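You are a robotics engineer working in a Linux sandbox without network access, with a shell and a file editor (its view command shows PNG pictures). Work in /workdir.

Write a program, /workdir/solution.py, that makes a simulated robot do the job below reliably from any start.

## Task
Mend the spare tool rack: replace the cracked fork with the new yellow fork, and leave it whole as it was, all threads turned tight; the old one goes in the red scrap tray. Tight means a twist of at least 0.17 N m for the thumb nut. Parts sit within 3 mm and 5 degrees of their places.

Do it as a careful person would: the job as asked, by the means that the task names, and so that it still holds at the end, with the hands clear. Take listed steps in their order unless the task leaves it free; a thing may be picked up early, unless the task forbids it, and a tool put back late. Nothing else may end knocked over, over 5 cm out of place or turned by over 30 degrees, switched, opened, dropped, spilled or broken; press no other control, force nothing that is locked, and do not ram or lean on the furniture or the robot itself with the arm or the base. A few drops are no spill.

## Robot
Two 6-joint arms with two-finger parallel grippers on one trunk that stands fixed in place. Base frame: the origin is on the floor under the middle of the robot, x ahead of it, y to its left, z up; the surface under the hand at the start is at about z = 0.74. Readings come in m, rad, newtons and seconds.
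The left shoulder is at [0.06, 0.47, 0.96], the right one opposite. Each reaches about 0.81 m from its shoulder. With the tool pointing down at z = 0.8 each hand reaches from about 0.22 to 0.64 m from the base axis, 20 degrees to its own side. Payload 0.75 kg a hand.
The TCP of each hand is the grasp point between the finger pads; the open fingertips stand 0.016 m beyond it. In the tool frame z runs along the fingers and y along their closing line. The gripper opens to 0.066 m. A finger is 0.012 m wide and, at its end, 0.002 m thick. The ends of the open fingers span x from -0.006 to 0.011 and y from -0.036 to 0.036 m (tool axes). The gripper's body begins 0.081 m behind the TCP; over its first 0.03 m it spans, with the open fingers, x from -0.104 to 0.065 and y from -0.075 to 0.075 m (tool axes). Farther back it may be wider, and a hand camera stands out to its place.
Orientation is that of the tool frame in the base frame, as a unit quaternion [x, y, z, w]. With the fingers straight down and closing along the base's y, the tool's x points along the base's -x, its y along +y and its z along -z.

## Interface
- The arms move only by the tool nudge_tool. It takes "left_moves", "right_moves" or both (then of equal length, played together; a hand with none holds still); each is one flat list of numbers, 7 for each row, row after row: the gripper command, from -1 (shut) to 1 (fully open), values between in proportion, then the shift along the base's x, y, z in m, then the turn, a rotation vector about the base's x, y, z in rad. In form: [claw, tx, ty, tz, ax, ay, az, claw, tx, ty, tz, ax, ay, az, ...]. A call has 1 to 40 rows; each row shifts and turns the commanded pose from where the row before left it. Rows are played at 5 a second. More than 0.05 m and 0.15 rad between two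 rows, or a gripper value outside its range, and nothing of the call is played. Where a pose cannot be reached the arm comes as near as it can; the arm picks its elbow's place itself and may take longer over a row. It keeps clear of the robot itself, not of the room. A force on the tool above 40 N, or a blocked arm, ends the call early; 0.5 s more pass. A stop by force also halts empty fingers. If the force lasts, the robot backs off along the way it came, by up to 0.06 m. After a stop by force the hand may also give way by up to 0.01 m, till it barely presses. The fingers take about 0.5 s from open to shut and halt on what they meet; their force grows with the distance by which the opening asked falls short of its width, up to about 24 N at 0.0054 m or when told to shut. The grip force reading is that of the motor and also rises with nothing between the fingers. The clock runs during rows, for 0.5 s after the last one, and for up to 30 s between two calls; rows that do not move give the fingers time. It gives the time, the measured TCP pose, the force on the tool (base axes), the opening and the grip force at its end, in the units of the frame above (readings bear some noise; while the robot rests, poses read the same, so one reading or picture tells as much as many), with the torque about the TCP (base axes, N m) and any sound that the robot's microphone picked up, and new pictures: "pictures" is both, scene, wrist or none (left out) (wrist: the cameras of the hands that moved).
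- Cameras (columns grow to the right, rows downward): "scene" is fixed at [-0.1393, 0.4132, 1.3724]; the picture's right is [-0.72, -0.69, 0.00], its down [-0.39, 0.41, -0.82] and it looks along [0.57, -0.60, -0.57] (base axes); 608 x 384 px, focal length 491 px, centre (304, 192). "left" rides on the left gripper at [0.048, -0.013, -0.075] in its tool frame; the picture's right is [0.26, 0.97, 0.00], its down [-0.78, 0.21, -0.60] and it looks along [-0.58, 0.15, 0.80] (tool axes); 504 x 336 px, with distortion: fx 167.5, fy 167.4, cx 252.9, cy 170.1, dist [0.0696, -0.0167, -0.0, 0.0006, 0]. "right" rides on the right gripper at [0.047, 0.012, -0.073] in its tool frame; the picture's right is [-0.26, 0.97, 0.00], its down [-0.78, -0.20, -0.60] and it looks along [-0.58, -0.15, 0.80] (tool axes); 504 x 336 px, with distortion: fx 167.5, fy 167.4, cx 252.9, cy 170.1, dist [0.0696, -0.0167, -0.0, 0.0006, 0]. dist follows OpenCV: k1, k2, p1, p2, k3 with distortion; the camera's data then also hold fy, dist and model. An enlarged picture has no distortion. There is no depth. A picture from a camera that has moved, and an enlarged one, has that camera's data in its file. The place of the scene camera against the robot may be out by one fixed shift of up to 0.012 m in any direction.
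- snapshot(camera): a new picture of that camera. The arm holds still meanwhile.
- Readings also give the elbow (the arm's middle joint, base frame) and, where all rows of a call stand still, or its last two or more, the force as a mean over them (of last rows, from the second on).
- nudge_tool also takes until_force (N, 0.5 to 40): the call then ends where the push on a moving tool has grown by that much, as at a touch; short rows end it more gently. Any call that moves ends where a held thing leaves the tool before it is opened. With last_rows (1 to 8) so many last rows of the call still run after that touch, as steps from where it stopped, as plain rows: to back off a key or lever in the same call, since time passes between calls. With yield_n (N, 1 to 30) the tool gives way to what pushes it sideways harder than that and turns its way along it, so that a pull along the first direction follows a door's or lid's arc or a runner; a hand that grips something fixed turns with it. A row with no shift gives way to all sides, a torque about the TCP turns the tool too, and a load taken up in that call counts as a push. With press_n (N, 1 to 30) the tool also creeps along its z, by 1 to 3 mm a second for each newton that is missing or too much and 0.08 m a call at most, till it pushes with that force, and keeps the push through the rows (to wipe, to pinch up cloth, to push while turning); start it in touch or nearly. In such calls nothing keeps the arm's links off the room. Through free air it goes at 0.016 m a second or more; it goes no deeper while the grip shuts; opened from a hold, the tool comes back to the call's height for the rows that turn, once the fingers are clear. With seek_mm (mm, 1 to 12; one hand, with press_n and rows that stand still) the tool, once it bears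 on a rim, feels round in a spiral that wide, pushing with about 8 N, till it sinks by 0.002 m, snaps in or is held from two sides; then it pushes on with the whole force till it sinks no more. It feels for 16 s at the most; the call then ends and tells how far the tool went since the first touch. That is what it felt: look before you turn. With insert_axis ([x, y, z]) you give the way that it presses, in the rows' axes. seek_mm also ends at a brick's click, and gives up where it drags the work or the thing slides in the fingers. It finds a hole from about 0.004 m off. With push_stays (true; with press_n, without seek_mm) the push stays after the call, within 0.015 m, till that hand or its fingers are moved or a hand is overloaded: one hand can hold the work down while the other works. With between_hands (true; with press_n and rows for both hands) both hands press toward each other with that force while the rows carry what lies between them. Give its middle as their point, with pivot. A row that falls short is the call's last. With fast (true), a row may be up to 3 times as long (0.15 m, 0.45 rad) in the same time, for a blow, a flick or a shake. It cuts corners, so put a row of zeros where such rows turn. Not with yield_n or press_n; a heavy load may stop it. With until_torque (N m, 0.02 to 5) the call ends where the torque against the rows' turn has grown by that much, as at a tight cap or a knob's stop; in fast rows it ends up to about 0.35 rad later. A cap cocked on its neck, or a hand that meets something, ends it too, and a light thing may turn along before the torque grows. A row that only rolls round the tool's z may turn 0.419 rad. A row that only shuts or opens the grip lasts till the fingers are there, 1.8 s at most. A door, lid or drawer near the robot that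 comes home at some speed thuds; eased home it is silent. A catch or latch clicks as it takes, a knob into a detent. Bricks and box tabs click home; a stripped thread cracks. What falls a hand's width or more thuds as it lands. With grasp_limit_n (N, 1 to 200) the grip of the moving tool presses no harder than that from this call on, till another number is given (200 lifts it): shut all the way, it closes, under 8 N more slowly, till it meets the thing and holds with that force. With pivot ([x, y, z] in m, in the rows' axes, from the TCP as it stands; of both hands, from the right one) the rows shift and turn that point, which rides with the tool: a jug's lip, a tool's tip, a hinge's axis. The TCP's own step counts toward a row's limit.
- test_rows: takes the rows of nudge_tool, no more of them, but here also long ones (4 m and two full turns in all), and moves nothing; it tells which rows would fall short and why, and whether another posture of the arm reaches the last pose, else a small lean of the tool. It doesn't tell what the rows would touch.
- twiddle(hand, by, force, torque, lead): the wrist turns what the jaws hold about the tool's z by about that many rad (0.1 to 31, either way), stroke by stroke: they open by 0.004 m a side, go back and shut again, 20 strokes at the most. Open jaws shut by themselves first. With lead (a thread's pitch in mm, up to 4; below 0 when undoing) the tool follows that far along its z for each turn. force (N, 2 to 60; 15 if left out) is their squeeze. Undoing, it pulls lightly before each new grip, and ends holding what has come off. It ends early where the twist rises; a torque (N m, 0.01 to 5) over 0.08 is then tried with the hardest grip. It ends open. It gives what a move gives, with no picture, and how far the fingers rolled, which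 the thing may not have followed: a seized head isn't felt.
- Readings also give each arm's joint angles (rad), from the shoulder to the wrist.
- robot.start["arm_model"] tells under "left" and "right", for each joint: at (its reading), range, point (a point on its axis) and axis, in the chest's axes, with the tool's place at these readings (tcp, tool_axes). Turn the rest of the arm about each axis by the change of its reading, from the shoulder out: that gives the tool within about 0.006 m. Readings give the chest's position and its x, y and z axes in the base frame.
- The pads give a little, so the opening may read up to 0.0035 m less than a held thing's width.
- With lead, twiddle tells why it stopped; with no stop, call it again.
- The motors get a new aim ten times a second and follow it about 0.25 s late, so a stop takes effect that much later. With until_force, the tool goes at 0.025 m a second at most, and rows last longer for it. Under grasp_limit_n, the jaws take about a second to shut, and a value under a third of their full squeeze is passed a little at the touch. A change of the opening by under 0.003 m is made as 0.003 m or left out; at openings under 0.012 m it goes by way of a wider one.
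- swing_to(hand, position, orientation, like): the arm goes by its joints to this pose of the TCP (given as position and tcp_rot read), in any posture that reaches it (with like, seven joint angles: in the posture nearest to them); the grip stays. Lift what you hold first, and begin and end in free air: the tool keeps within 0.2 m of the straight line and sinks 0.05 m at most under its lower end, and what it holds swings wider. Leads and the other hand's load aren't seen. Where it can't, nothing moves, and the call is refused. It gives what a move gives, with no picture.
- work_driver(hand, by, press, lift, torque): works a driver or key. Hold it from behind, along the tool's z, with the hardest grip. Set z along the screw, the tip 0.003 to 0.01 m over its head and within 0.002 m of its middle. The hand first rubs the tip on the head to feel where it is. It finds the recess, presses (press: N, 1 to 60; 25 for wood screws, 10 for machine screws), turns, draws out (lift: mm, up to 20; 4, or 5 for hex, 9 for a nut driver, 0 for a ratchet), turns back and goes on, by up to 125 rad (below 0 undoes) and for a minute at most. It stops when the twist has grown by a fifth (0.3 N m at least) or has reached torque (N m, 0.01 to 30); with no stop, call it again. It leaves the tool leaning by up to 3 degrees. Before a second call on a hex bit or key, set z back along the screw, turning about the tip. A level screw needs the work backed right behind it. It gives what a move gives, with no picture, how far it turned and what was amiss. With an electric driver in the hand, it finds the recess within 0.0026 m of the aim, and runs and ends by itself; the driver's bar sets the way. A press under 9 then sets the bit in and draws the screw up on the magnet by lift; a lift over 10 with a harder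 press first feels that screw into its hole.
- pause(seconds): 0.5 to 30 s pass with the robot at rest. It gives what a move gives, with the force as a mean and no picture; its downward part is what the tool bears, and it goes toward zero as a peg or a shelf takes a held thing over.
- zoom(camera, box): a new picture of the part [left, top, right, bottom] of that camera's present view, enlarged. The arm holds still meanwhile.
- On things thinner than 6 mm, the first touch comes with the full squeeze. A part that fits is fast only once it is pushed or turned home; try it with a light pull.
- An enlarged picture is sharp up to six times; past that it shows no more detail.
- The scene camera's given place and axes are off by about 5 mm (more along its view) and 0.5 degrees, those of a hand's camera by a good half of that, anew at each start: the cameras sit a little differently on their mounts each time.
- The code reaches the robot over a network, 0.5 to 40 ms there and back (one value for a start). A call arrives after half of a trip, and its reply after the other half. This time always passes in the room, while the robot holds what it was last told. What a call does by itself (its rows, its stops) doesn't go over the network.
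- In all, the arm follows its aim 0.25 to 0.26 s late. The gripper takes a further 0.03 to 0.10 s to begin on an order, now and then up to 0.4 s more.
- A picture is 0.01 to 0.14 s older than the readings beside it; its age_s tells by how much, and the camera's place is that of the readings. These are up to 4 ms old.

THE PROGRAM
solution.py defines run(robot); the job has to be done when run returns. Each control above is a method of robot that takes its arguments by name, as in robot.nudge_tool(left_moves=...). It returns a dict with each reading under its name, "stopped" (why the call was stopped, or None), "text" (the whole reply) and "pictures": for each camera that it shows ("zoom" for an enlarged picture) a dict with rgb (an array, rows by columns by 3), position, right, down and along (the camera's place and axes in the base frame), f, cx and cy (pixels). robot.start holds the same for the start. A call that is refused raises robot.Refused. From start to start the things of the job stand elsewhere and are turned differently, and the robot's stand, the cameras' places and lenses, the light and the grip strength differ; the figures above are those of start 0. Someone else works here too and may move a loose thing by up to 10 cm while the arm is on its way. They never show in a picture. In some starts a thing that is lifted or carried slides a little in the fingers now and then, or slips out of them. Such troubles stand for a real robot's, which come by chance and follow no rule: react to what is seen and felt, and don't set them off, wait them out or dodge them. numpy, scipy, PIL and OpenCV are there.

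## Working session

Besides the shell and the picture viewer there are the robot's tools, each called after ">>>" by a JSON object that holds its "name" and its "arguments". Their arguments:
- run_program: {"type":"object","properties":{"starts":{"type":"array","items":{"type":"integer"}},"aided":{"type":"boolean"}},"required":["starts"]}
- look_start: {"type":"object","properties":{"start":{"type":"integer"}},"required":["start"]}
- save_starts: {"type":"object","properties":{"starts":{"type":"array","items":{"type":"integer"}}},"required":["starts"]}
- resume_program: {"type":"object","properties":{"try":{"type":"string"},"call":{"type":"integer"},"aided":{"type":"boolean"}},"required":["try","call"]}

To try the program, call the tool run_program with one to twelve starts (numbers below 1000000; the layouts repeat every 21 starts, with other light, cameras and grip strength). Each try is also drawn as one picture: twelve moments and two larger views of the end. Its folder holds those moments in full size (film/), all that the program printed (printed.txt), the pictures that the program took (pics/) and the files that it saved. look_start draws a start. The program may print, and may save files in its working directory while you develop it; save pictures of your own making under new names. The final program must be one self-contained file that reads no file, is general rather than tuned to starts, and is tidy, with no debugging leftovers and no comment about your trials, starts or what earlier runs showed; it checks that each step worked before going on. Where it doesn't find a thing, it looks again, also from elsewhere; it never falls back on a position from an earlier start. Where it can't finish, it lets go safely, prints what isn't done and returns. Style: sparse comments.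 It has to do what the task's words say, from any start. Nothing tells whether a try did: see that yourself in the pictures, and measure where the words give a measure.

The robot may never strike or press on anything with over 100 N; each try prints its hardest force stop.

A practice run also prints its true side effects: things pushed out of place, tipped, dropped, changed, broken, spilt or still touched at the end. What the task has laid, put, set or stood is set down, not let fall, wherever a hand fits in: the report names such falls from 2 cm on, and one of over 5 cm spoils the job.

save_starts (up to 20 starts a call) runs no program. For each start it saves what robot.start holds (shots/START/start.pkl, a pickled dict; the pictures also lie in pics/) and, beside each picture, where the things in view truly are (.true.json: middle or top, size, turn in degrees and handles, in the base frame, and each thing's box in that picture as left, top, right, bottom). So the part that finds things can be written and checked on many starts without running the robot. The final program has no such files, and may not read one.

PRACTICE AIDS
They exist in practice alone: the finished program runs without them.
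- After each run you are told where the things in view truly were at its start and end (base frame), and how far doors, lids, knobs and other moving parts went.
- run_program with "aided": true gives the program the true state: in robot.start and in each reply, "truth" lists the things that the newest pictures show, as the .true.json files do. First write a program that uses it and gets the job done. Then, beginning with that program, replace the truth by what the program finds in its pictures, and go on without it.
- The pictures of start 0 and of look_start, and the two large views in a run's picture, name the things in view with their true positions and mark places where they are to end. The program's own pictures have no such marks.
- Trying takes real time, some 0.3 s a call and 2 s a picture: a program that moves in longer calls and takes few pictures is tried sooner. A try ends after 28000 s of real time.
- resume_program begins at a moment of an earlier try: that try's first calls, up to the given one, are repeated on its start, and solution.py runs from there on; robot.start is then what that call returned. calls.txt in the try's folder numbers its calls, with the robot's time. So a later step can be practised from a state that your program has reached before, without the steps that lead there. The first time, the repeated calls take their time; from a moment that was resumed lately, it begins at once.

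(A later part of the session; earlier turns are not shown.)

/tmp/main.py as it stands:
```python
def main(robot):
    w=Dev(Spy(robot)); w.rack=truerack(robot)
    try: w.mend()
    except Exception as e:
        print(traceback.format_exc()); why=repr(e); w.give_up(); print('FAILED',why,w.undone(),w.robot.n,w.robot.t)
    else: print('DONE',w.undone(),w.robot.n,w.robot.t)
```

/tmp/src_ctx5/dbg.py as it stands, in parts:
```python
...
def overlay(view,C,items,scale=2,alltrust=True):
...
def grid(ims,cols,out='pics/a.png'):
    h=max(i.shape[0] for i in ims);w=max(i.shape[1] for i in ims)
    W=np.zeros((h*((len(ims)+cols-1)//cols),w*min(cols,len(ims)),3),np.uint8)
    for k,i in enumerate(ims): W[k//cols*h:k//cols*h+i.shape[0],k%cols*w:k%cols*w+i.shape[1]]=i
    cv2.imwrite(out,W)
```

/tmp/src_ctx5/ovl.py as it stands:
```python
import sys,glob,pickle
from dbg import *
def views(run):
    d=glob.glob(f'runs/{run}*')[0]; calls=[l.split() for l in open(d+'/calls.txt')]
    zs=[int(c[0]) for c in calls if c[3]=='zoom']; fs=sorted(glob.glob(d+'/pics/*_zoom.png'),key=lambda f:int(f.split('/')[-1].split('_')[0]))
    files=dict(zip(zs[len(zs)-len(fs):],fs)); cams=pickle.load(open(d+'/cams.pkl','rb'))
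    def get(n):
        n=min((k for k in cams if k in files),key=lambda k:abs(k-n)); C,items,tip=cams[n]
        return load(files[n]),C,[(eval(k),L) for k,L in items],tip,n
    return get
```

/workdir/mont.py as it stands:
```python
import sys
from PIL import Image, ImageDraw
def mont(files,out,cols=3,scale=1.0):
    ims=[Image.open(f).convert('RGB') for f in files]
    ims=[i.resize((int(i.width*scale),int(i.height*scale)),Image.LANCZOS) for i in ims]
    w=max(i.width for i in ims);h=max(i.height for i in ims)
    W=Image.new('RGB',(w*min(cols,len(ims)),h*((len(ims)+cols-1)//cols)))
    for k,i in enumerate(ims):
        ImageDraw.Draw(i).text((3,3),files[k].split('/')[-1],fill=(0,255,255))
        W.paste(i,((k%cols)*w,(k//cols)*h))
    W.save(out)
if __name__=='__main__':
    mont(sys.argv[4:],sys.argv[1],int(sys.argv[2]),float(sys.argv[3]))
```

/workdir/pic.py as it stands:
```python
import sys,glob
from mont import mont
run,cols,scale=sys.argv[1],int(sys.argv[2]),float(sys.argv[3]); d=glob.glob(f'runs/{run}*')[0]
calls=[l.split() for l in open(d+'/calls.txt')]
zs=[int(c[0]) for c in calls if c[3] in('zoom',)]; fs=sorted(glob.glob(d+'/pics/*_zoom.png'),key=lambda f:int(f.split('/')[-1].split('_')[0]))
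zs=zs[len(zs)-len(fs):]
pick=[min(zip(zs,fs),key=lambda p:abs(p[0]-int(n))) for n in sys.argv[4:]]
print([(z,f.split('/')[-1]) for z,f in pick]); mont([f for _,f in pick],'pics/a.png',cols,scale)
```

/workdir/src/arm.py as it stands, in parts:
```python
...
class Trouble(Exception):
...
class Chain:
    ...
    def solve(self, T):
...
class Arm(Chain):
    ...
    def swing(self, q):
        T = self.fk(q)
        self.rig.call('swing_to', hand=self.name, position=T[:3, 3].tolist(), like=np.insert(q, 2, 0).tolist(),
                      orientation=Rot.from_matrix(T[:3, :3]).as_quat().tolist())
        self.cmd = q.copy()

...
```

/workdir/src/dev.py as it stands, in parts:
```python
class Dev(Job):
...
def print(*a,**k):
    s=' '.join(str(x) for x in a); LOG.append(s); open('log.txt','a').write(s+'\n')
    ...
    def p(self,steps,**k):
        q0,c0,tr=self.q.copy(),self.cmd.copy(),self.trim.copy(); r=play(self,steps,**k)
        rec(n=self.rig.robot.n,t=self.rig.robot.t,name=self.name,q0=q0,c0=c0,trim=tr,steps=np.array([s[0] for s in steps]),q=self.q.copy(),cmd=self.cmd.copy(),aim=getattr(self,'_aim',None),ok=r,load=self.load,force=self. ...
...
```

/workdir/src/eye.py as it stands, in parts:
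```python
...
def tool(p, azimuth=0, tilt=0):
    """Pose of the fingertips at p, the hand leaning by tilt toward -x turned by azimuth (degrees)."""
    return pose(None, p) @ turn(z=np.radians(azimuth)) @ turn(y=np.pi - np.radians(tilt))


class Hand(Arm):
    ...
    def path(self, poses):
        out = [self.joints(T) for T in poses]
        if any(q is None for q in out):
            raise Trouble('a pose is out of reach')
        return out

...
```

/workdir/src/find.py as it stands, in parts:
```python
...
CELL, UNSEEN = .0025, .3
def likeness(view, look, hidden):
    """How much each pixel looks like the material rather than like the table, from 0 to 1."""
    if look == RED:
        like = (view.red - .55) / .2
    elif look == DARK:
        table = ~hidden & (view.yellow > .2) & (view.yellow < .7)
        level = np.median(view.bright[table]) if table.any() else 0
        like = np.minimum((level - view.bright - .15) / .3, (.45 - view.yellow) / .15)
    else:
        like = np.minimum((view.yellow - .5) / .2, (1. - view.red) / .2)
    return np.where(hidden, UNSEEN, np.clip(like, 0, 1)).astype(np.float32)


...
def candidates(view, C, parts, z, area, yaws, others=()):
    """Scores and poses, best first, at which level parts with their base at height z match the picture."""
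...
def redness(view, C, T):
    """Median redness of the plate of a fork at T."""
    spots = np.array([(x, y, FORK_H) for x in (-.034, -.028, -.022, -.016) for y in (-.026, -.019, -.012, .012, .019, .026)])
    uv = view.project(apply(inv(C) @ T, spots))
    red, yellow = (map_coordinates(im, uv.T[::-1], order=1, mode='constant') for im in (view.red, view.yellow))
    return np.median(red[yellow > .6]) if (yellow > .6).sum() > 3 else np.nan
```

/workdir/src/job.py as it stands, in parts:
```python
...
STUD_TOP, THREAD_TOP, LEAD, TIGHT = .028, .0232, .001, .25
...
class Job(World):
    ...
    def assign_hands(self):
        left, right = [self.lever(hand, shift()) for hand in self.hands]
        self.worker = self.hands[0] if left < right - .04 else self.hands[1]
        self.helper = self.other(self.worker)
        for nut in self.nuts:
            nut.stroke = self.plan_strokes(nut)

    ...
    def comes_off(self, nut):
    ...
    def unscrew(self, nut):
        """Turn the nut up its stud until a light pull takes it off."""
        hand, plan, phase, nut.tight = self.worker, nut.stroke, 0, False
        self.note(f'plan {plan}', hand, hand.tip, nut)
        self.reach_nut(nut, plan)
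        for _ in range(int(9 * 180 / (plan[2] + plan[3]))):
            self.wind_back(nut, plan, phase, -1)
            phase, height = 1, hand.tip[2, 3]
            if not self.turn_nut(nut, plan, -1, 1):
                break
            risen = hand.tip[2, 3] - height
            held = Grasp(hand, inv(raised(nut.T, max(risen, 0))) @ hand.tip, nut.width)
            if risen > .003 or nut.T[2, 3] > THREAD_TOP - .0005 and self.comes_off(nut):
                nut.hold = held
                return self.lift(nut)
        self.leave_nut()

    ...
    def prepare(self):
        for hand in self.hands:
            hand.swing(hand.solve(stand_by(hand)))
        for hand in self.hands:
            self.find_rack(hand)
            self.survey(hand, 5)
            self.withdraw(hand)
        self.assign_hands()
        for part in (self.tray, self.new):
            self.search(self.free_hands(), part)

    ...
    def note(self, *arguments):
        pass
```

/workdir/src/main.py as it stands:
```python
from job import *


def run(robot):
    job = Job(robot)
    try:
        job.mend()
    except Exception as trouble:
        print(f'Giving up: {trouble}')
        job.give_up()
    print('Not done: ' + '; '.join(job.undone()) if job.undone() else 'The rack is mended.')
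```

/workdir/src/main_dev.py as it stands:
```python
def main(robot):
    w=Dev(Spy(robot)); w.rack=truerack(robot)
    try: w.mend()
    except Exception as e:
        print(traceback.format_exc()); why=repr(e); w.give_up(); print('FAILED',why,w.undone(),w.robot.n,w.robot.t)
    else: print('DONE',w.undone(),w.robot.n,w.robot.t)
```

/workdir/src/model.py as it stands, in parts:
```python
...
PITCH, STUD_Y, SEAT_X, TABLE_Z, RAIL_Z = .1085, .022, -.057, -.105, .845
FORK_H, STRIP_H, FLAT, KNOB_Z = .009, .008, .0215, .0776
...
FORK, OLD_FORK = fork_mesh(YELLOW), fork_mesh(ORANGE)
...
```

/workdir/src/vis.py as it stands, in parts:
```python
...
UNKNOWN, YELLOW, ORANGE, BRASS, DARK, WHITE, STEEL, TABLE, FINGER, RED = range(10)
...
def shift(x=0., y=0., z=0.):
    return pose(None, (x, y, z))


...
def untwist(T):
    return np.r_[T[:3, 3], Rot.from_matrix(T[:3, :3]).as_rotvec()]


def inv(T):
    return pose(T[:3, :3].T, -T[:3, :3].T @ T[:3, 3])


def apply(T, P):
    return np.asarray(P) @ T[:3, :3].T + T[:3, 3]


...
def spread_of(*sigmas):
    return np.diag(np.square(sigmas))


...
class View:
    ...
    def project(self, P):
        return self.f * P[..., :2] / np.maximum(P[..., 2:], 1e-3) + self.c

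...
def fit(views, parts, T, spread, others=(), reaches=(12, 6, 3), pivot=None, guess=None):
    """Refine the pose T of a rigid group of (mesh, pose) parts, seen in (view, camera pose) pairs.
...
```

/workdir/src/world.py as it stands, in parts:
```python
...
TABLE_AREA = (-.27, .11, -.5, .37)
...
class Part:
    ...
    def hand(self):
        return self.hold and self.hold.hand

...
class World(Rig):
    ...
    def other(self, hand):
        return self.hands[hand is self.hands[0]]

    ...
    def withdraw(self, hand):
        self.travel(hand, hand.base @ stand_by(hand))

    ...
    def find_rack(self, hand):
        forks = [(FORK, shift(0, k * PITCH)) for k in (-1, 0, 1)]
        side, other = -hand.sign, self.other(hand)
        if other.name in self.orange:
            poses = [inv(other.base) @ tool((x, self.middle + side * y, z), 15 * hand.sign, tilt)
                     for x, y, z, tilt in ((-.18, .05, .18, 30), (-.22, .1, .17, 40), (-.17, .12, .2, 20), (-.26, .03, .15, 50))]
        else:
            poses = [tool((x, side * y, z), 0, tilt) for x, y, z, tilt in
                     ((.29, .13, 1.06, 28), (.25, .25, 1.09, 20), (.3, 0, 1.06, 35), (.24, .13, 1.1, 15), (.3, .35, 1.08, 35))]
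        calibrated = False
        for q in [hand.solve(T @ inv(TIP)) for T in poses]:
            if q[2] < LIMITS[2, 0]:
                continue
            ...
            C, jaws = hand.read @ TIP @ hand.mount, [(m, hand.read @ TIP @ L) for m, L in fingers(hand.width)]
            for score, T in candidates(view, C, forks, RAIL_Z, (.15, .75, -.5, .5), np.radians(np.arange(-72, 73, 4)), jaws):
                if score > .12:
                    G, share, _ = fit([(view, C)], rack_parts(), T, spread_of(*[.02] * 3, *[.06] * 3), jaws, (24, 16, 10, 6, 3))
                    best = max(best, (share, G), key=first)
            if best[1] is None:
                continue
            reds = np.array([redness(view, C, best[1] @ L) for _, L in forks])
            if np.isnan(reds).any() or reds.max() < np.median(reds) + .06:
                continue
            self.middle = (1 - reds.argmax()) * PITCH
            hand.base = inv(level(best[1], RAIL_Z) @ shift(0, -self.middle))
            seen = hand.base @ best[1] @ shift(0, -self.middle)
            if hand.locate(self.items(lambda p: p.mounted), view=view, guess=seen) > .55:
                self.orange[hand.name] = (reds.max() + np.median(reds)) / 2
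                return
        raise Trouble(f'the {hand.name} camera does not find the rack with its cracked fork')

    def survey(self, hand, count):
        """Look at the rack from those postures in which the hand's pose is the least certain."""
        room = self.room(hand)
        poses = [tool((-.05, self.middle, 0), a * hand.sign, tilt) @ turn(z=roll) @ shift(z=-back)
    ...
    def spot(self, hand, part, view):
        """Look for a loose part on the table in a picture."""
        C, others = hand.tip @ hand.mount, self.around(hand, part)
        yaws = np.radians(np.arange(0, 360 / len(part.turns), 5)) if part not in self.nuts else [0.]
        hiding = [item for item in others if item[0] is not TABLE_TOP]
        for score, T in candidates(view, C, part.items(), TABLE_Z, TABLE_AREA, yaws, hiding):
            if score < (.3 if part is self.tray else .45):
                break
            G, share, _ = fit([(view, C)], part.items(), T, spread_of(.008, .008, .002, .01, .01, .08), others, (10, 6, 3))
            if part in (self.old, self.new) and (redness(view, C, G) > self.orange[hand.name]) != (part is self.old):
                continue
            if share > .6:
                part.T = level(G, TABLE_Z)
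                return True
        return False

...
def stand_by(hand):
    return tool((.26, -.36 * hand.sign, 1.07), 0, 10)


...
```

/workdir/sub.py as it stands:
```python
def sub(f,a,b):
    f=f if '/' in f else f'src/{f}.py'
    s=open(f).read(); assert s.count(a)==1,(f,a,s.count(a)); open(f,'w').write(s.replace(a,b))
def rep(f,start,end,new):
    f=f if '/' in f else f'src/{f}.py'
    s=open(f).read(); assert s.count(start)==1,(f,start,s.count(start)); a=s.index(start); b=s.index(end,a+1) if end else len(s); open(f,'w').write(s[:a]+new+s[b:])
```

```bash
cd /workdir && cat > /tmp/t6.py <<'EOF'
import sys; sys.path.insert(0,'src')
from ovl import *
from job import *
import find
from mock import fmt
import pickle,glob,re
from multiprocessing import Pool
def like2(view, look, hidden):
    table = ~hidden & (view.yellow > .2) & (view.yellow < .7)
    level = np.median(view.bright[table]) if table.any() else 0
    like = np.minimum((view.yellow + .3*np.clip(view.bright-level,0,1) - .52) / .2, (1. - view.red) / .2)
    return np.where(hidden, UNSEEN, np.clip(like, 0, 1)).astype(np.float32)
old=find.likeness
def hue(view,C,T):
    spots = np.array([(x, y, FORK_H) for x in (-.034, -.028, -.022, -.016) for y in (-.026, -.019, -.012, .012, .019, .026)])
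    uv = view.project(apply(inv(C) @ T, spots))
    red, yellow = (map_coordinates(im, uv.T[::-1], order=1, mode='constant') for im in (view.red, view.yellow))
    return np.median((red/np.maximum(yellow,.1))[yellow > .4]) if (yellow > .4).sum() > 3 else np.nan
def one(d):
    run=d[5:]; out=[]
    try: get=views(run)
    except Exception: return out
    calls=[int(m.group(1)) for l in open(d+'/log.txt') if (m:=re.match(r' +spot (\d+) (new|cracked) fork',l))][:4]
    for call in calls:
        v,C,items,tip,n=get(call)
        items=[(m,L) for m,L in items if not (m.look==YELLOW and L[2,3]<-.05)]
        hid=[i for i in items if i[0].look!=TABLE]
        s=f'{run} {n} '
        for f in (old,like2):
            find.likeness=f
            c=candidates(v,C,[(FORK,np.eye(4))],TABLE_Z,TABLE_AREA,np.radians(np.arange(0,360,5)),hid)
            s+='| %.2f %.2f '%(c[0][0],c[1][0])
        G,share,_=fit([(v,C)],[(FORK,np.eye(4))],c[0][1],spread_of(.008,.008,.002,.01,.01,.08),items,(10,6,3))
        s+='share %.2f %s red %.3f hue %.3f'%(share,G[:2,3]*1000//1,redness(v,C,G),hue(v,C,G))
        s+=' rack hues %s'%np.round([hue(v,C,shift(0,k*PITCH)) for k in(-1,0,1)],2).tolist()
        out.append(s)
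    return out
if __name__=='__main__':
    with Pool(2) as p:
        for o in p.map(one,sorted(glob.glob('runs/03[023]*'))): print('\n'.join(o))
EOF
OMP_NUM_THREADS=1 python3 /tmp/t6.py
```

```text
030_start0 39 | 0.89 0.57 | 0.90 0.57 share 0.96 [-112.   84.] red 0.355 hue 0.379 rack hues [0.39, 0.67, nan]
030_start16 42 | 0.91 0.61 | 0.93 0.61 share 0.73 [-166.  -72.] red 0.244 hue 0.323 rack hues [nan, 0.74, 0.42]
030_start5 43 | 0.75 0.44 | 0.91 0.54 share 0.73 [-128.  -47.] red 0.040 hue 0.057 rack hues [0.27000001072883606, 0.6299999952316284, 0.1899999976158142]
030_start6 41 | 0.93 0.61 | 0.93 0.61 share 0.75 [-159.  213.] red 0.245 hue 0.303 rack hues [0.35, 0.65, nan]
032_start100 42 | 0.61 0.50 | 0.93 0.61 share 0.66 [-166.  -72.] red 0.151 hue 0.226 rack hues [0.3499999940395355, 0.6800000071525574, 0.3400000035762787]
032_start100 282 | 0.74 0.57 | 0.93 0.62 share 0.56 [-159.  -56.] red 0.279 hue 0.323 rack hues [nan, 0.6, nan]
032_start100 284 | 0.57 0.47 | 0.90 0.60 share 0.57 [-159.  -56.] red 0.282 hue 0.285 rack hues [nan, 0.62, nan]
032_start100 307 | 0.74 0.57 | 0.93 0.61 share 0.57 [-159.  -56.] red 0.288 hue 0.328 rack hues [nan, 0.61, nan]
032_start101 39 | 0.79 0.57 | 0.79 0.57 share 0.98 [-143.  166.] red 0.388 hue 0.397 rack hues [0.4099999964237213, 0.6899999976158142, 0.4000000059604645]
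032_start102 51 | 0.72 0.51 | 0.86 0.59 share 0.64 [-138.   44.] red 0.170 hue 0.239 rack hues [0.3499999940395355, 0.6399999856948853, 0.28999999165534973]
032_start102 81 | 0.42 0.39 | 0.42 0.39 share 0.65 [-107.   44.] red 0.251 hue 0.282 rack hues [nan, nan, nan]
032_start102 84 | 0.71 0.46 | 0.88 0.57 share 0.72 [-128.   22.] red 0.185 hue 0.261 rack hues [nan, 0.65, 0.33]
032_start103 41 | 0.14 0.14 | 0.14 0.14 share 0.00 [-228. -470.] red nan hue nan rack hues [0.23999999463558197, 0.6499999761581421, 0.20999999344348907]
032_start103 44 | 0.14 0.14 | 0.14 0.14 share 0.00 [-228. -470.] red nan hue nan rack hues [0.38999998569488525, 0.6399999856948853, 0.3100000023841858]
032_start103 47 | 0.66 0.55 | 0.66 0.57 share 0.86 [ -8. 261.] red 0.202 hue 0.209 rack hues [nan, nan, 0.36]
032_start105 50 | 0.85 0.54 | 0.85 0.54 share 0.97 [-111.   86.] red 0.341 hue 0.337 rack hues [0.4000000059604645, 0.6700000166893005, 0.36000001430511475]
032_start106 43 | 0.77 0.58 | 0.77 0.58 share 0.77 [-112.  207.] red 0.325 hue 0.340 rack hues [nan, 0.62, 0.32]
032_start110 43 | 0.78 0.51 | 0.94 0.58 share 0.66 [-130.  -51.] red 0.159 hue 0.239 rack hues [0.28999999165534973, 0.6800000071525574, 0.2800000011920929]

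033_start100 42 | 0.63 0.51 | 0.94 0.61 share 0.65 [-166.  -72.] red 0.147 hue 0.229 rack hues [0.36000001430511475, 0.6800000071525574, 0.3499999940395355]
033_start101 50 | 0.79 0.58 | 0.79 0.58 share 0.98 [-143.  167.] red 0.391 hue 0.397 rack hues [0.41999998688697815, 0.6899999976158142, 0.38999998569488525]
033_start102 40 | 0.76 0.55 | 0.86 0.59 share 0.71 [-137.   44.] red 0.182 hue 0.252 rack hues [0.35, 0.63, nan]
033_start102 383 | 0.38 0.31 | 0.82 0.53 share 0.63 [-179. -136.] red 0.155 hue 0.209 rack hues [0.3, nan, 0.32]
033_start102 385 | 0.40 0.28 | 0.87 0.55 share 0.64 [-179. -135.] red 0.142 hue 0.204 rack hues [nan, 0.58, nan]
033_start102 387 | 0.18 0.15 | 0.58 0.40 share 0.67 [-180. -134.] red nan hue 0.141 rack hues [0.31, 0.58, nan]
033_start103 41 | 0.14 0.14 | 0.14 0.14 share 0.00 [-228. -470.] red nan hue nan rack hues [0.30000001192092896, 0.6499999761581421, 0.27000001072883606]
033_start103 44 | 0.14 0.14 | 0.14 0.14 share 0.00 [-228. -470.] red nan hue nan rack hues [0.3499999940395355, 0.6399999856948853, 0.27000001072883606]
033_start103 47 | 0.66 0.55 | 0.66 0.55 share 0.82 [ -7. 258.] red 0.291 hue 0.296 rack hues [nan, nan, 0.39]
033_start104 54 | 0.84 0.62 | 0.85 0.63 share 1.00 [-108.  145.] red 0.376 hue 0.368 rack hues [nan, 0.64, 0.35]
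033_start105 42 | 0.85 0.54 | 0.86 0.54 share 0.97 [-111.   86.] red 0.332 hue 0.325 rack hues [0.4000000059604645, 0.6700000166893005, 0.3499999940395355]
033_start106 43 | 0.77 0.58 | 0.77 0.59 share 0.78 [-112.  207.] red 0.327 hue 0.343 rack hues [nan, 0.62, 0.32]
033_start107 53 | 0.14 0.14 | 0.14 0.14 share 0.00 [-228. -470.] red nan hue nan rack hues [0.23999999463558197, 0.5199999809265137, 0.23000000417232513]
033_start107 56 | 0.14 0.14 | 0.14 0.14 share 0.00 [ 10. 335.] red nan hue nan rack hues [0.25999999046325684, 0.5099999904632568, 0.2199999988079071]
033_start107 59 | 0.66 0.54 | 0.66 0.55 share 0.83 [ 74. 285.] red 0.086 hue 0.116 rack hues [nan, nan, 0.23]
033_start108 50 | 0.32 0.32 | 0.69 0.49 share 0.92 [-151.   80.] red 0.185 hue 0.285 rack hues [0.36, 0.65, nan]
033_start108 53 | 0.26 0.25 | 0.61 0.46 share 0.95 [-150.   79.] red 0.170 hue 0.258 rack hues [0.34, 0.62, nan]
033_start108 57 | 0.36 0.28 | 0.79 0.54 share 0.66 [-150.   82.] red 0.245 hue 0.345 rack hues [nan, nan, 0.42]
033_start108 61 | 0.18 0.17 | 0.37 0.33 share 0.26 [-157.   84.] red nan hue 0.141 rack hues [0.21, nan, nan]
033_start109 53 | 0.78 0.54 | 0.79 0.54 share 1.00 [-100.  260.] red 0.209 hue 0.268 rack hues [0.34, 0.61, nan]
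033_start109 61 | 0.34 0.30 | 0.34 0.30 share 1.00 [-182.  322.] red nan hue nan rack hues [nan, nan, nan]
033_start109 64 | 0.37 0.33 | 0.47 0.38 share 0.21 [-184.  321.] red 0.231 hue 0.347 rack hues [nan, 0.61, 0.27]
033_start109 67 | 0.15 0.14 | 0.14 0.14 share 0.00 [-228. -470.] red nan hue nan rack hues [nan, nan, 0.17]
033_start110 43 | 0.82 0.55 | 0.93 0.58 share 0.64 [-130.  -51.] red 0.226 hue 0.340 rack hues [0.33000001311302185, 0.6800000071525574, 0.3400000035762787]
033_start110 46 | 0.91 0.62 | 0.92 0.62 share 0.75 [-130.  -51.] red 0.320 hue 0.424 rack hues [0.4000000059604645, 0.6600000262260437, 0.3799999952316284]
```

```bash
cd /workdir && cat ov.py; cat src/dbg.py; python3 pic.py 033_start102 2 1.3 383 387 && cp pics/a.png pics/b1.png && python3 pic.py 033_start109 2 1.3 61 64 && cp pics/a.png pics/b2.png && python3 mont.py pics/a.png 1 1 pics/b1.png pics/b2.png
```

```text
import sys; sys.path.insert(0,'src')
from ovl import *
get=views(sys.argv[1]); ims=[]
for n in sys.argv[4:]:
    v,C,items,tip,n=get(int(n)); im=overlay(v,C,items,float(sys.argv[3])); cv2.putText(im,str(n),(4,14),0,.5,(255,255,0)); ims.append(im)
grid(ims,int(sys.argv[2]))
import json
from model import *
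def load(f):
    f=f.replace('.png','')
    c=json.load(open(f+'.json')); c['rgb']=cv2.imread(f+'.png')[...,::-1].copy(); return View(c)
def overlay(view,C,items,scale=2,alltrust=True):
    its=[(m,inv(C)@L) for m,L in items]
    tr=[m.trust for m,_ in its]
    if alltrust:
        for m,_ in its: m.trust=1
    lk=LOOKS.copy()
    o=outline(view,its,len(its),2.5)
    index,_=render(view,its)
    for (m,_),t in zip(its,tr): m.trust=t
    im=cv2.resize(view.rgb[...,::-1],None,fx=scale,fy=scale,interpolation=cv2.INTER_CUBIC).copy()
    for (m,T) in its:
        pass
    e=np.argwhere((index[:-1,:-1]!=index[1:,:-1])|(index[:-1,:-1]!=index[:-1,1:]))[::3]
    for v,u in e: im[min(int((v+1)*scale),im.shape[0]-1),min(int((u+1)*scale),im.shape[1]-1)]=(255,0,255)
    for u,v in (view.project(o[:,:3])+.5)*scale: cv2.circle(im,(int(u),int(v)),1 if scale>1.5 else 0,(255,255,0),-1)
    return im
def grid(ims,cols,out='pics/a.png'):
    h=max(i.shape[0] for i in ims);w=max(i.shape[1] for i in ims)
    W=np.zeros((h*((len(ims)+cols-1)//cols),w*min(cols,len(ims)),3),np.uint8)
    for k,i in enumerate(ims): W[k//cols*h:k//cols*h+i.shape[0],k%cols*w:k%cols*w+i.shape[1]]=i
    cv2.imwrite(out,W)
[(383, '429_zoom.png'), (387, '434_zoom.png')]
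[(61, '081_zoom.png'), (64, '085_zoom.png')]
```

View /workdir/pics/a.png

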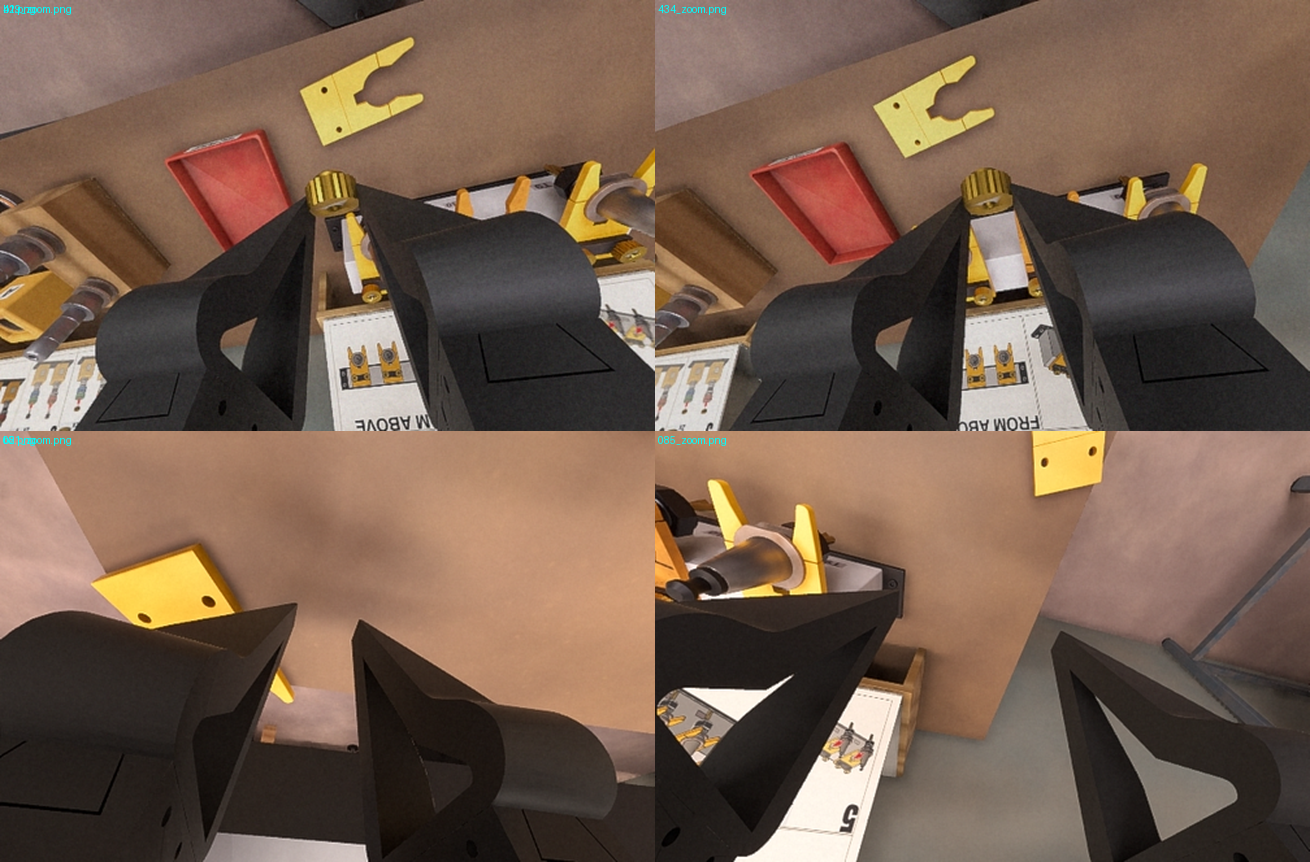

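```bash
cd /workdir && PYTHONPATH=. python3 - <<'EOF'
from sub import sub
sub('src/find.py','''    if look == RED:
        like = (view.red - .55) / .2
    elif look == DARK:
        table = ~hidden & (view.yellow > .2) & (view.yellow < .7)
        level = np.median(view.bright[table]) if table.any() else 0
        like = np.minimum((level - view.bright - .15) / .3, (.45 - view.yellow) / .15)
    else:
        like = np.minimum((view.yellow - .5) / .2, (1. - view.red) / .2)
''','''    table = ~hidden & (view.yellow > .2) & (view.yellow < .7)
    lighter = view.bright - (np.median(view.bright[table]) if table.any() else 0)
    if look == RED:
        like = (view.red - .55) / .2
    elif look == DARK:
        like = np.minimum((-lighter - .15) / .3, (.45 - view.yellow) / .15)
    else:
        like = np.minimum((view.yellow + .3 * np.clip(lighter, 0, 1) - .52) / .2, (1. - view.red) / .2)
''')
sub('src/find.py','''    return np.median(red[yellow > .6]) if (yellow > .6).sum() > 3 else np.nan''','''    seen = yellow > .45
    return np.median(red[seen] / yellow[seen]) if seen.sum() > 3 else np.nan''')
sub('src/find.py','"""Median redness of the plate of a fork at T."""','"""The hue of the plate of a fork at T: the redder, the higher."""')
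EOF
cat > /tmp/t7.py <<'EOF'
import sys; sys.path.insert(0,'src')
from ovl import *
from job import *
ims=[]
for run,call in (('033_start102',383),('032_start100',282),('033_start110',43),('033_start108',57)):
    v,C,items,tip,n=views(run)(call)
    items=[(m,L) for m,L in items if not (m.look==YELLOW and L[2,3]<-.05)]
    hid=[i for i in items if i[0].look!=TABLE]
    c=candidates(v,C,[(FORK,np.eye(4))],TABLE_Z,TABLE_AREA,np.radians(np.arange(0,360,5)),hid)
    G,share,_=fit([(v,C)],[(FORK,np.eye(4))],c[0][1],spread_of(.008,.008,.002,.01,.01,.08),items,(10,6,3))
    print(share,np.round(untwist(G),4))
    im=overlay(v,C,[(FORK,G)],4); u=(v.project(apply(inv(C)@G,[(-.037,0,0)]))[0]*4).astype(int)
    im=cv2.copyMakeBorder(im,300,300,300,300,0)
    ims.append(im[u[1]+50:u[1]+550,u[0]:u[0]+600])
grid(ims,2)
EOF
python3 /tmp/t7.py
```

```text
0.6304347826086957 [-1.7880e-01 -1.3500e-01 -1.0480e-01  2.0000e-04  3.0000e-04 -1.4265e+00]
0.5555555555555556 [-1.5850e-01 -5.5700e-02 -1.0490e-01  2.0000e-04  1.0000e-04 -1.3984e+00]
0.6413043478260869 [-1.297e-01 -5.030e-02 -1.047e-01  1.000e-04  1.000e-04 -5.143e-01]
0.65625 [-0.1495  0.0828 -0.1048 -0.      0.0002  0.0699]
```

View /workdir/pics/a.png

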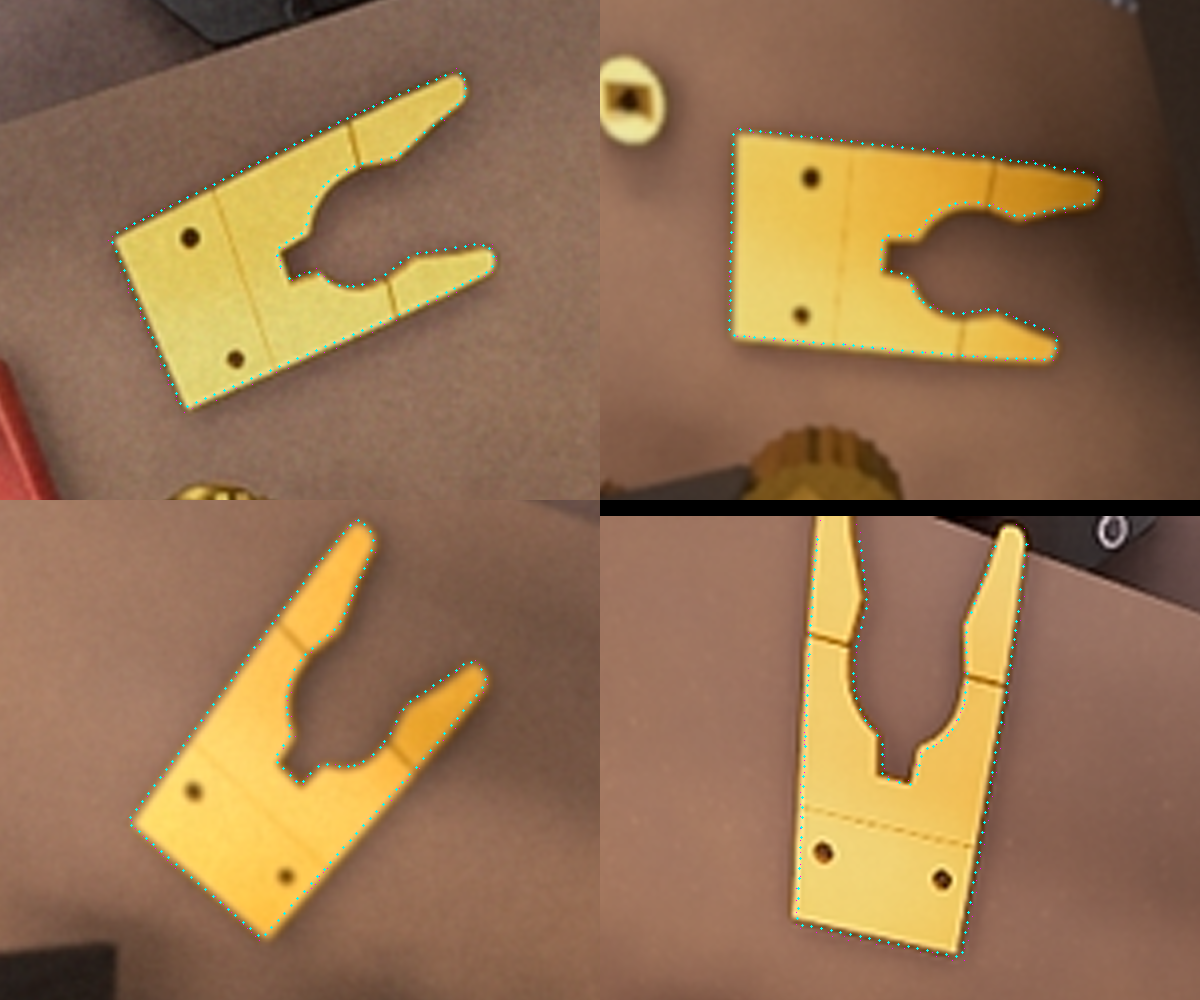

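```bash
cd /workdir && for s in 102 104; do cat runs/033_start$s/printed.txt | cut -c1-400; done; grep -n -B6 -A25 "not where" runs/033_start102/log.txt | cut -c1-200 | sed -n 1,10p; grep -n "SOUND\|left the tool\|not where" runs/03[0-3]*/log.txt | cut -c1-170
```

```text
FAILED Gone('the new fork is not to be seen') ['the cracked fork is not in the scrap tray', 'the new fork is not on the rack', 'the thumb nuts are not both tight'] 597 1259.3 | cpu 61
FAILED Gone('the thumb nut is not to be seen') ['the cracked fork is not in the scrap tray', 'the thumb nuts are not both tight'] 983 1947.0 | cpu 75
185-    spot 458 new fork False
186-    spot 461 new fork False
187-    spot 463 new fork False
188-    spot 465 new fork False
189-   SOUND 466 ['heard: thud']
190-right hand: stopped in row 25 (right hand): the held thing left the tool; the commanded pose is now the measured one
191:the thumb nut is not where it should be
192-    spot 470 thumb nut [-109.2 -120.2 -105. ] [0. 0. 0.]
193-=== bring_holder_ call 470 t 1063
194-    look 476 0.65 [-0.2  0.3  0.7] [-0.  -0.   0.1]
runs/030_start16/log.txt:85:left hand: stopped in row 5 (left hand): the held thing left the tool; the commanded pose is now the measured one
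runs/032_start102/log.txt:24:the new fork is not where it should be
runs/032_start106/log.txt:218:left hand: stopped in row 1 (left hand): the held thing left the tool; the commanded pose is now the measured one
runs/032_start106/log.txt:222:the thumb nut is not where it should be
runs/032_start106/log.txt:260:<run_path>.Lost: the thumb nut is not where it should be
runs/032_start110/log.txt:116:the thumb nut is not where it should be
runs/032_start110/log.txt:145:<run_path>.Lost: the thumb nut is not where it should be
runs/033_start100/log.txt:113:left hand: stopped in row 27 (left hand): the held thing left the tool; the commanded pose is now the measured one
runs/033_start101/log.txt:119:right hand: stopped in row 4 (right hand): the held thing left the tool; the commanded pose is now the measured one
runs/033_start101/log.txt:121:the thumb nut is not where it should be
runs/033_start102/log.txt:189:   SOUND 466 ['heard: thud']
runs/033_start102/log.txt:190:right hand: stopped in row 25 (right hand): the held thing left the tool; the commanded pose is now the measured one
runs/033_start102/log.txt:191:the thumb nut is not where it should be
runs/033_start103/log.txt:62:left hand: stopped in row 4 (left hand): the held thing left the tool; the commanded pose is now the measured one
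runs/033_start103/log.txt:64:the thumb nut is not where it should be
runs/033_start103/log.txt:122:left hand: stopped in row 4 (left hand): the held thing left the tool; the commanded pose is now the measured one
runs/033_start103/log.txt:123:the thumb nut is not where it should be
runs/033_start104/log.txt:296:left hand: stopped in row 6 (left hand): the held thing left the tool; the commanded pose is now the measured one
runs/033_start104/log.txt:297:the thumb nut is not where it should be
runs/033_start104/log.txt:308:the thumb nut is not where it should be
runs/033_start104/log.txt:327:the thumb nut is not where it should be
runs/033_start104/log.txt:360:<run_path>.Lost: the thumb nut is not where it should be
runs/033_start105/log.txt:99:right hand: stopped in row 5 (right hand): the held thing left the tool; the commanded pose is now the measured one
runs/033_start105/log.txt:100:the thumb nut is not where it should be
runs/033_start105/log.txt:231:right hand: stopped in row 1 (right hand): the held thing left the tool; the commanded pose is now the measured one
runs/033_start106/log.txt:112:left hand: stopped in row 4 (left hand): the held thing left the tool; the commanded pose is now the measured one
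runs/033_start106/log.txt:114:the thumb nut is not where it should be
runs/033_start107/log.txt:65:left hand: stopped in row 4 (left hand): the held thing left the tool; the commanded pose is now the measured one
runs/033_start107/log.txt:67:the thumb nut is not where it should be
runs/033_start109/log.txt:22:the new fork is not where it should be
runs/033_start109/log.txt:105:right hand: stopped in row 4 (right hand): the held thing left the tool; the commanded pose is now the measured one
runs/033_start109/log.txt:107:the thumb nut is not where it should be
```

```bash
cd /workdir && for s in 100 101 103 105 106 107 109 110; do echo "-- $s"; grep -h "plan (\|pulled\|left the tool" runs/033_start$s/log.txt | sed -E 's/np\.(int64|float64)//g; s/\[[^]]*\] w/w/; s/ +/ /g' | cut -c1-150 | awk -F'|' '{print $1 $2 $3}' | sed -E 's/\[0\. 0\. 0\.\]//' | head -14; done
```

```text
-- 100
119 264 plan (4, (-30.0), 90.0, 0.0)  w49.9
191 502 pulled [-0.1 0.1 0.2] w19.5  [ 0. 22. 30.]   ['[-0.3 21.9 30. ] yaw 174 tilt 0']
193 504 pulled [-0.2 0.1 0.4] w19.5  [ 0. 22. 30.]   ['[-0.3 21.9 30. ] yaw 174 tilt 0']
200 523 pulled [-0.7 0.3 3.3] w19.5  [ 0. 22. 30.2]   ['[-0.3 21.9 33. ] yaw -5 tilt 2']
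223 572 plan (4, (-30.0), 90.0, 0.0)  w33.5
308 826 pulled [0.3 0.4 1.2] w19.5  [ 0. -22. 30.]   ['[ 0.4 -22.6 30. ] yaw 173 tilt 0']
310 828 pulled [0.4 1.2 3. ] w19.5  [ 0. -22. 30.]   ['[ 0.4 -22.6 30. ] yaw 173 tilt 0']
left hand: stopped in row 27 (left hand): the held thing left the tool; the commanded pose is now the measured one
325 858 plan (4, (-30.0), 90.0, 0.0)  w33.9
347 896 pulled [1. 0.4 6.2] w19.5  [ 0. -22. 30.2]   ['[ 1.1 -21.9 38. ] yaw 83 tilt 0']
-- 101
130 268 plan (18, (48.0), (54.0), (13.5))  w49.9
175 472 pulled [0.5 0.7 7.7] w19.9  [ 0. 22. 30.]   ['[ 1. 23. 37.] yaw -178 tilt 1']
195 503 plan (4, (45.0), (75.0), (15.0))  w33.5
right hand: stopped in row 4 (right hand): the held thing left the tool; the commanded pose is now the measured one
263 737 pulled [ 3.2 1.8 12.5] w0.0  [ 0. -22. 30.]   ['[ 0. -22. 30.] yaw 157 tilt 0']
271 744 plan (4, (45.0), (75.0), (15.0))  w65.9
292 779 pulled [0.7 0.7 8.7] w19.5  [ 0. -22. 30.2]   ['[ 1. -21. 39.] yaw -22 tilt 3']
-- 103
 80 186 plan (4, (-42.0), (84.0), (6.0))  w50.0
left hand: stopped in row 4 (left hand): the held thing left the tool; the commanded pose is now the measured one
129 391 pulled [ 1.3 -2.2 12.1] w0.0  [ 0. 22. 30.]   ['[ 0. 22. 30.] yaw 162 tilt 0']
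137 398 plan (4, (-42.0), (84.0), (6.0))  w65.9
154 428 pulled [-0.3 -1. 5. ] w19.6  [ 0. 22. 30.2]   ['[ 0. 21. 35.] yaw -19 tilt 1']
172 457 plan (14, (-48.0), (48.0), (19.5))  w34.4
234 685 pulled [-1. 0.1 2. ] w19.6  [ 0. -22. 30.]   ['[ 0. -22. 30.] yaw 176 tilt 0']
236 687 pulled [-1.4 -0.2 5.3] w19.2  [ 0. -22. 30.]   ['[ 0. -22. 30.] yaw 176 tilt 0']
left hand: stopped in row 4 (left hand): the held thing left the tool; the commanded pose is now the measured one
245 694 plan (14, (-48.0), (48.0), (19.5))  w65.5
289 801 pulled [-0.9 0.3 3.2] w19.6  [ 0. -22. 29.8]   ['[ -1. -21. 34.] yaw -93 tilt 6']
-- 105
120 251 plan (28, (51.0), (39.0), (6.0))  w50.0
214 516 pulled [-0.2 0. 0. ] w19.5  [ 0. 22. 29.8]   ['[ 0. 22. 30.] yaw 71 tilt 0']
216 518 pulled [-0.4 -0.2 0.3] w19.5  [ 0. 22. 29.8]   ['[ 0. 22. 30.] yaw 71 tilt 0']
223 532 pulled [-0.3 -1.3 3.8] w19.2  [ 0. 22. 30.]   ['[ 0. 22. 30.] yaw 162 tilt 0']
right hand: stopped in row 5 (right hand): the held thing left the tool; the commanded pose is now the measured one
232 538 plan (28, (51.0), (39.0), (6.0))  w66.0
269 630 pulled [-0.3 0.3 3.4] w19.5  [ 0. 22. 29.8]   ['[ 0. 22. 34.] yaw 73 tilt 5']
288 665 plan (14, (48.0), (30.0), (15.0))  w33.5
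400 958 pulled [-0.4 -0.3 0.5] w19.5  [ 0. -22. 29.8]   ['[ 0. -22. 30.] yaw 70 tilt 0']
402 960 pulled [-0.2 -0.3 1.3] w19.5  [ 0. -22. 29.8]   ['[ 0. -22. 30.] yaw 70 tilt 0']
414 981 pulled [-0.5 -0.1 0.2] w19.8  [ 0. -22. 30.]   ['[ 0. -22. 30.] yaw 160 tilt 0']
416 982 pulled [-0.3 -0.5 0.9] w19.5  [ 0. -22. 30.]   ['[ 0. -22. 30.] yaw 160 tilt 0']
426 1000 pulled [-0.4 0.4 5.8] w19.5  [ 0. -22. 30.2]   ['[ 0. -21. 36.] yaw -111 tilt 5']
right hand: stopped in row 1 (right hand): the held thing left the tool; the commanded pose is now the measured one
-- 106
 86 191 plan (4, (-30.0), 90.0, 0.0)  w50.3
132 390 pulled [-0.4 -0.1 0.1] w19.5  [ 0. 22. 30.]   ['[ 0. 22. 30.] yaw 172 tilt 0']
134 392 pulled [-0.4 -0.1 0.2] w19.5  [ 0. 22. 30.]   ['[ 0. 22. 30.] yaw 172 tilt 0']
140 411 pulled [-0.2 -0. 4.9] w19.5  [ 0. 22. 30.2]   ['[ 0. 22. 35.] yaw -8 tilt 1']
162 449 plan (4, (-33.0), 90.0, 0.0)  w34.5
248 697 plan (4, (-33.0), 90.0, 0.0)  w34.1
278 742 plan (4, (-33.0), 90.0, 0.0)  w33.5
left hand: stopped in row 4 (left hand): the held thing left the tool; the commanded pose is now the measured one
302 779 pulled [ 2.9 -0.9 11. ] w0.0  [ 0. -22. 29.8]   ['[ 0. -22. 30.] yaw 79 tilt 0']
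310 786 plan (4, (-33.0), 90.0, 0.0)  w66.0
327 815 pulled [ 0.1 -0.1 3.2] w19.4  [ 0. -22. 30.2]   ['[ 0. -21. 33.] yaw -101 tilt 1']
-- 107
 93 205 plan (4, (-30.0), 90.0, 0.0)  w50.0
left hand: stopped in row 4 (left hand): the held thing left the tool; the commanded pose is now the measured one
154 426 pulled [ 4.2 -4.2 14.2] w0.0  [ 0. 22. 30.]   ['[ 0. 22. 30.] yaw 171 tilt 0']
162 434 plan (4, (-30.0), 90.0, 0.0)  w65.8
180 465 pulled [ 0.3 -0.5 5.8] w19.4  [ 0. 22. 30.2]   ['[ 1. 22. 36.] yaw -8 tilt 1']
203 503 plan (4, (-30.0), 90.0, 0.0)  w34.4
271 733 pulled [-0.4 -0.1 2.2] w19.4  [ 0. -22. 30.]   ['[ 0. -22. 30.] yaw 172 tilt 0']
273 734 pulled [-0.7 0. 2.3] w19.4  [ 0. -22. 30.]   ['[ 0. -22. 30.] yaw 172 tilt 0']
280 754 pulled [ 0.7 -0.4 13. ] w19.3  [ 0. -22. 30.2]   ['[ 1. -22. 44.] yaw -8 tilt 4']
-- 109
146 327 plan (24, (51.0), (33.0), (12.0))  w50.1
right hand: stopped in row 4 (right hand): the held thing left the tool; the commanded pose is now the measured one
219 553 pulled [-2.5 1.2 13.5] w0.0  [ 0. 22. 29.8]   ['[ 0. 22. 30.] yaw 91 tilt 0']
227 559 plan (24, (51.0), (33.0), (12.0))  w66.0
278 674 pulled [-0.1 -0.1 1. ] w19.5  [ 0. 22. 29.8]   ['[ 0. 22. 32.] yaw 162 tilt 7']
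280 676 pulled [-0.6 0.1 8.3] w19.5  [ 0. 22. 29.8]   ['[-1. 22. 39.] yaw 162 tilt 7']
297 709 plan (16, (51.0), (51.0), (16.5))  w34.5
377 950 pulled [1.7 0.4 8.8] w19.6  [ 0. -22. 30.]   ['[ 2. -22. 38.] yaw -175 tilt 1']
-- 110
 80 189 plan (4, (-39.0), (69.0), (21.0))  w49.9
136 399 pulled [-0.5 0.2 2.8] w19.2  [ 0. 22. 30.]   ['[ 0. 22. 30.] yaw 163 tilt 0']
138 400 pulled [-0.3 0.1 2.7] w19.2  [ 0. 22. 30.]   ['[ 0. 22. 30.] yaw 163 tilt 0']
144 418 pulled [ 2.5 -1.3 15.1] w19.2  [ 0. 22. 30.2]   ['[ 3. 21. 45.] yaw -17 tilt 2']
166 454 plan (14, (-42.0), (48.0), (19.5))  w34.3
242 694 pulled [-1.2 -0.4 6.9] w19.7  [ 0. -22. 30.]   ['[ -1. -23. 37.] yaw -177 tilt 0']
```

```bash
cd /workdir && PYTHONPATH=. python3 - <<'EOF'
from sub import sub
sub('src/job.py','nut.T[2, 3] > THREAD_TOP - .0005 and self.comes_off(nut)','nut.T[2, 3] > THREAD_TOP - .0001 and self.comes_off(nut)')
sub('src/job.py','''        for hand in self.hands:
            self.find_rack(hand)
            self.survey(hand, 5)
            self.withdraw(hand)
        self.assign_hands()
''','''        for hand in self.hands * 2:
            if hand.name not in self.orange and self.find_rack(hand):
                self.survey(hand, 5)
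                self.withdraw(hand)
        if len(self.orange) < 2:
            raise Trouble('the hand cameras do not find the rack with its cracked fork')
        self.assign_hands()
''')
sub('src/world.py','''                self.orange[hand.name] = (reds.max() + np.median(reds)) / 2
                return
        raise Trouble(f'the {hand.name} camera does not find the rack with its cracked fork')
''','''                self.orange[hand.name] = (reds.max() + np.median(reds)) / 2
                if other.name not in self.orange:
                    other.base = hand.base
                return True
        hand.swing(hand.solve(stand_by(hand)))
        return False
''')
sub('src/world.py','poses = [inv(other.base) @ tool(','poses = [inv(hand.base) @ tool(')
sub('src/world.py','reds.max() < np.median(reds) + .06','reds.max() < np.median(reds) + .12')
sub('src/world.py','''            if score < (.3 if part is self.tray else .45):
                break''','''            if score < .3:
                break''')
sub('src/world.py','''            if share > .6:
                part.T = level(G, TABLE_Z)''','''            self.note(f'spot {score:.2f} {share:.2f}', hand, hand.tip, part)
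            if share > max(.5, 1.15 - score):
                part.T = level(G, TABLE_Z)''')
EOF
cp src/main_dev.py /tmp/main.py; sh mk.sh && echo ok
```

```text
ok
```

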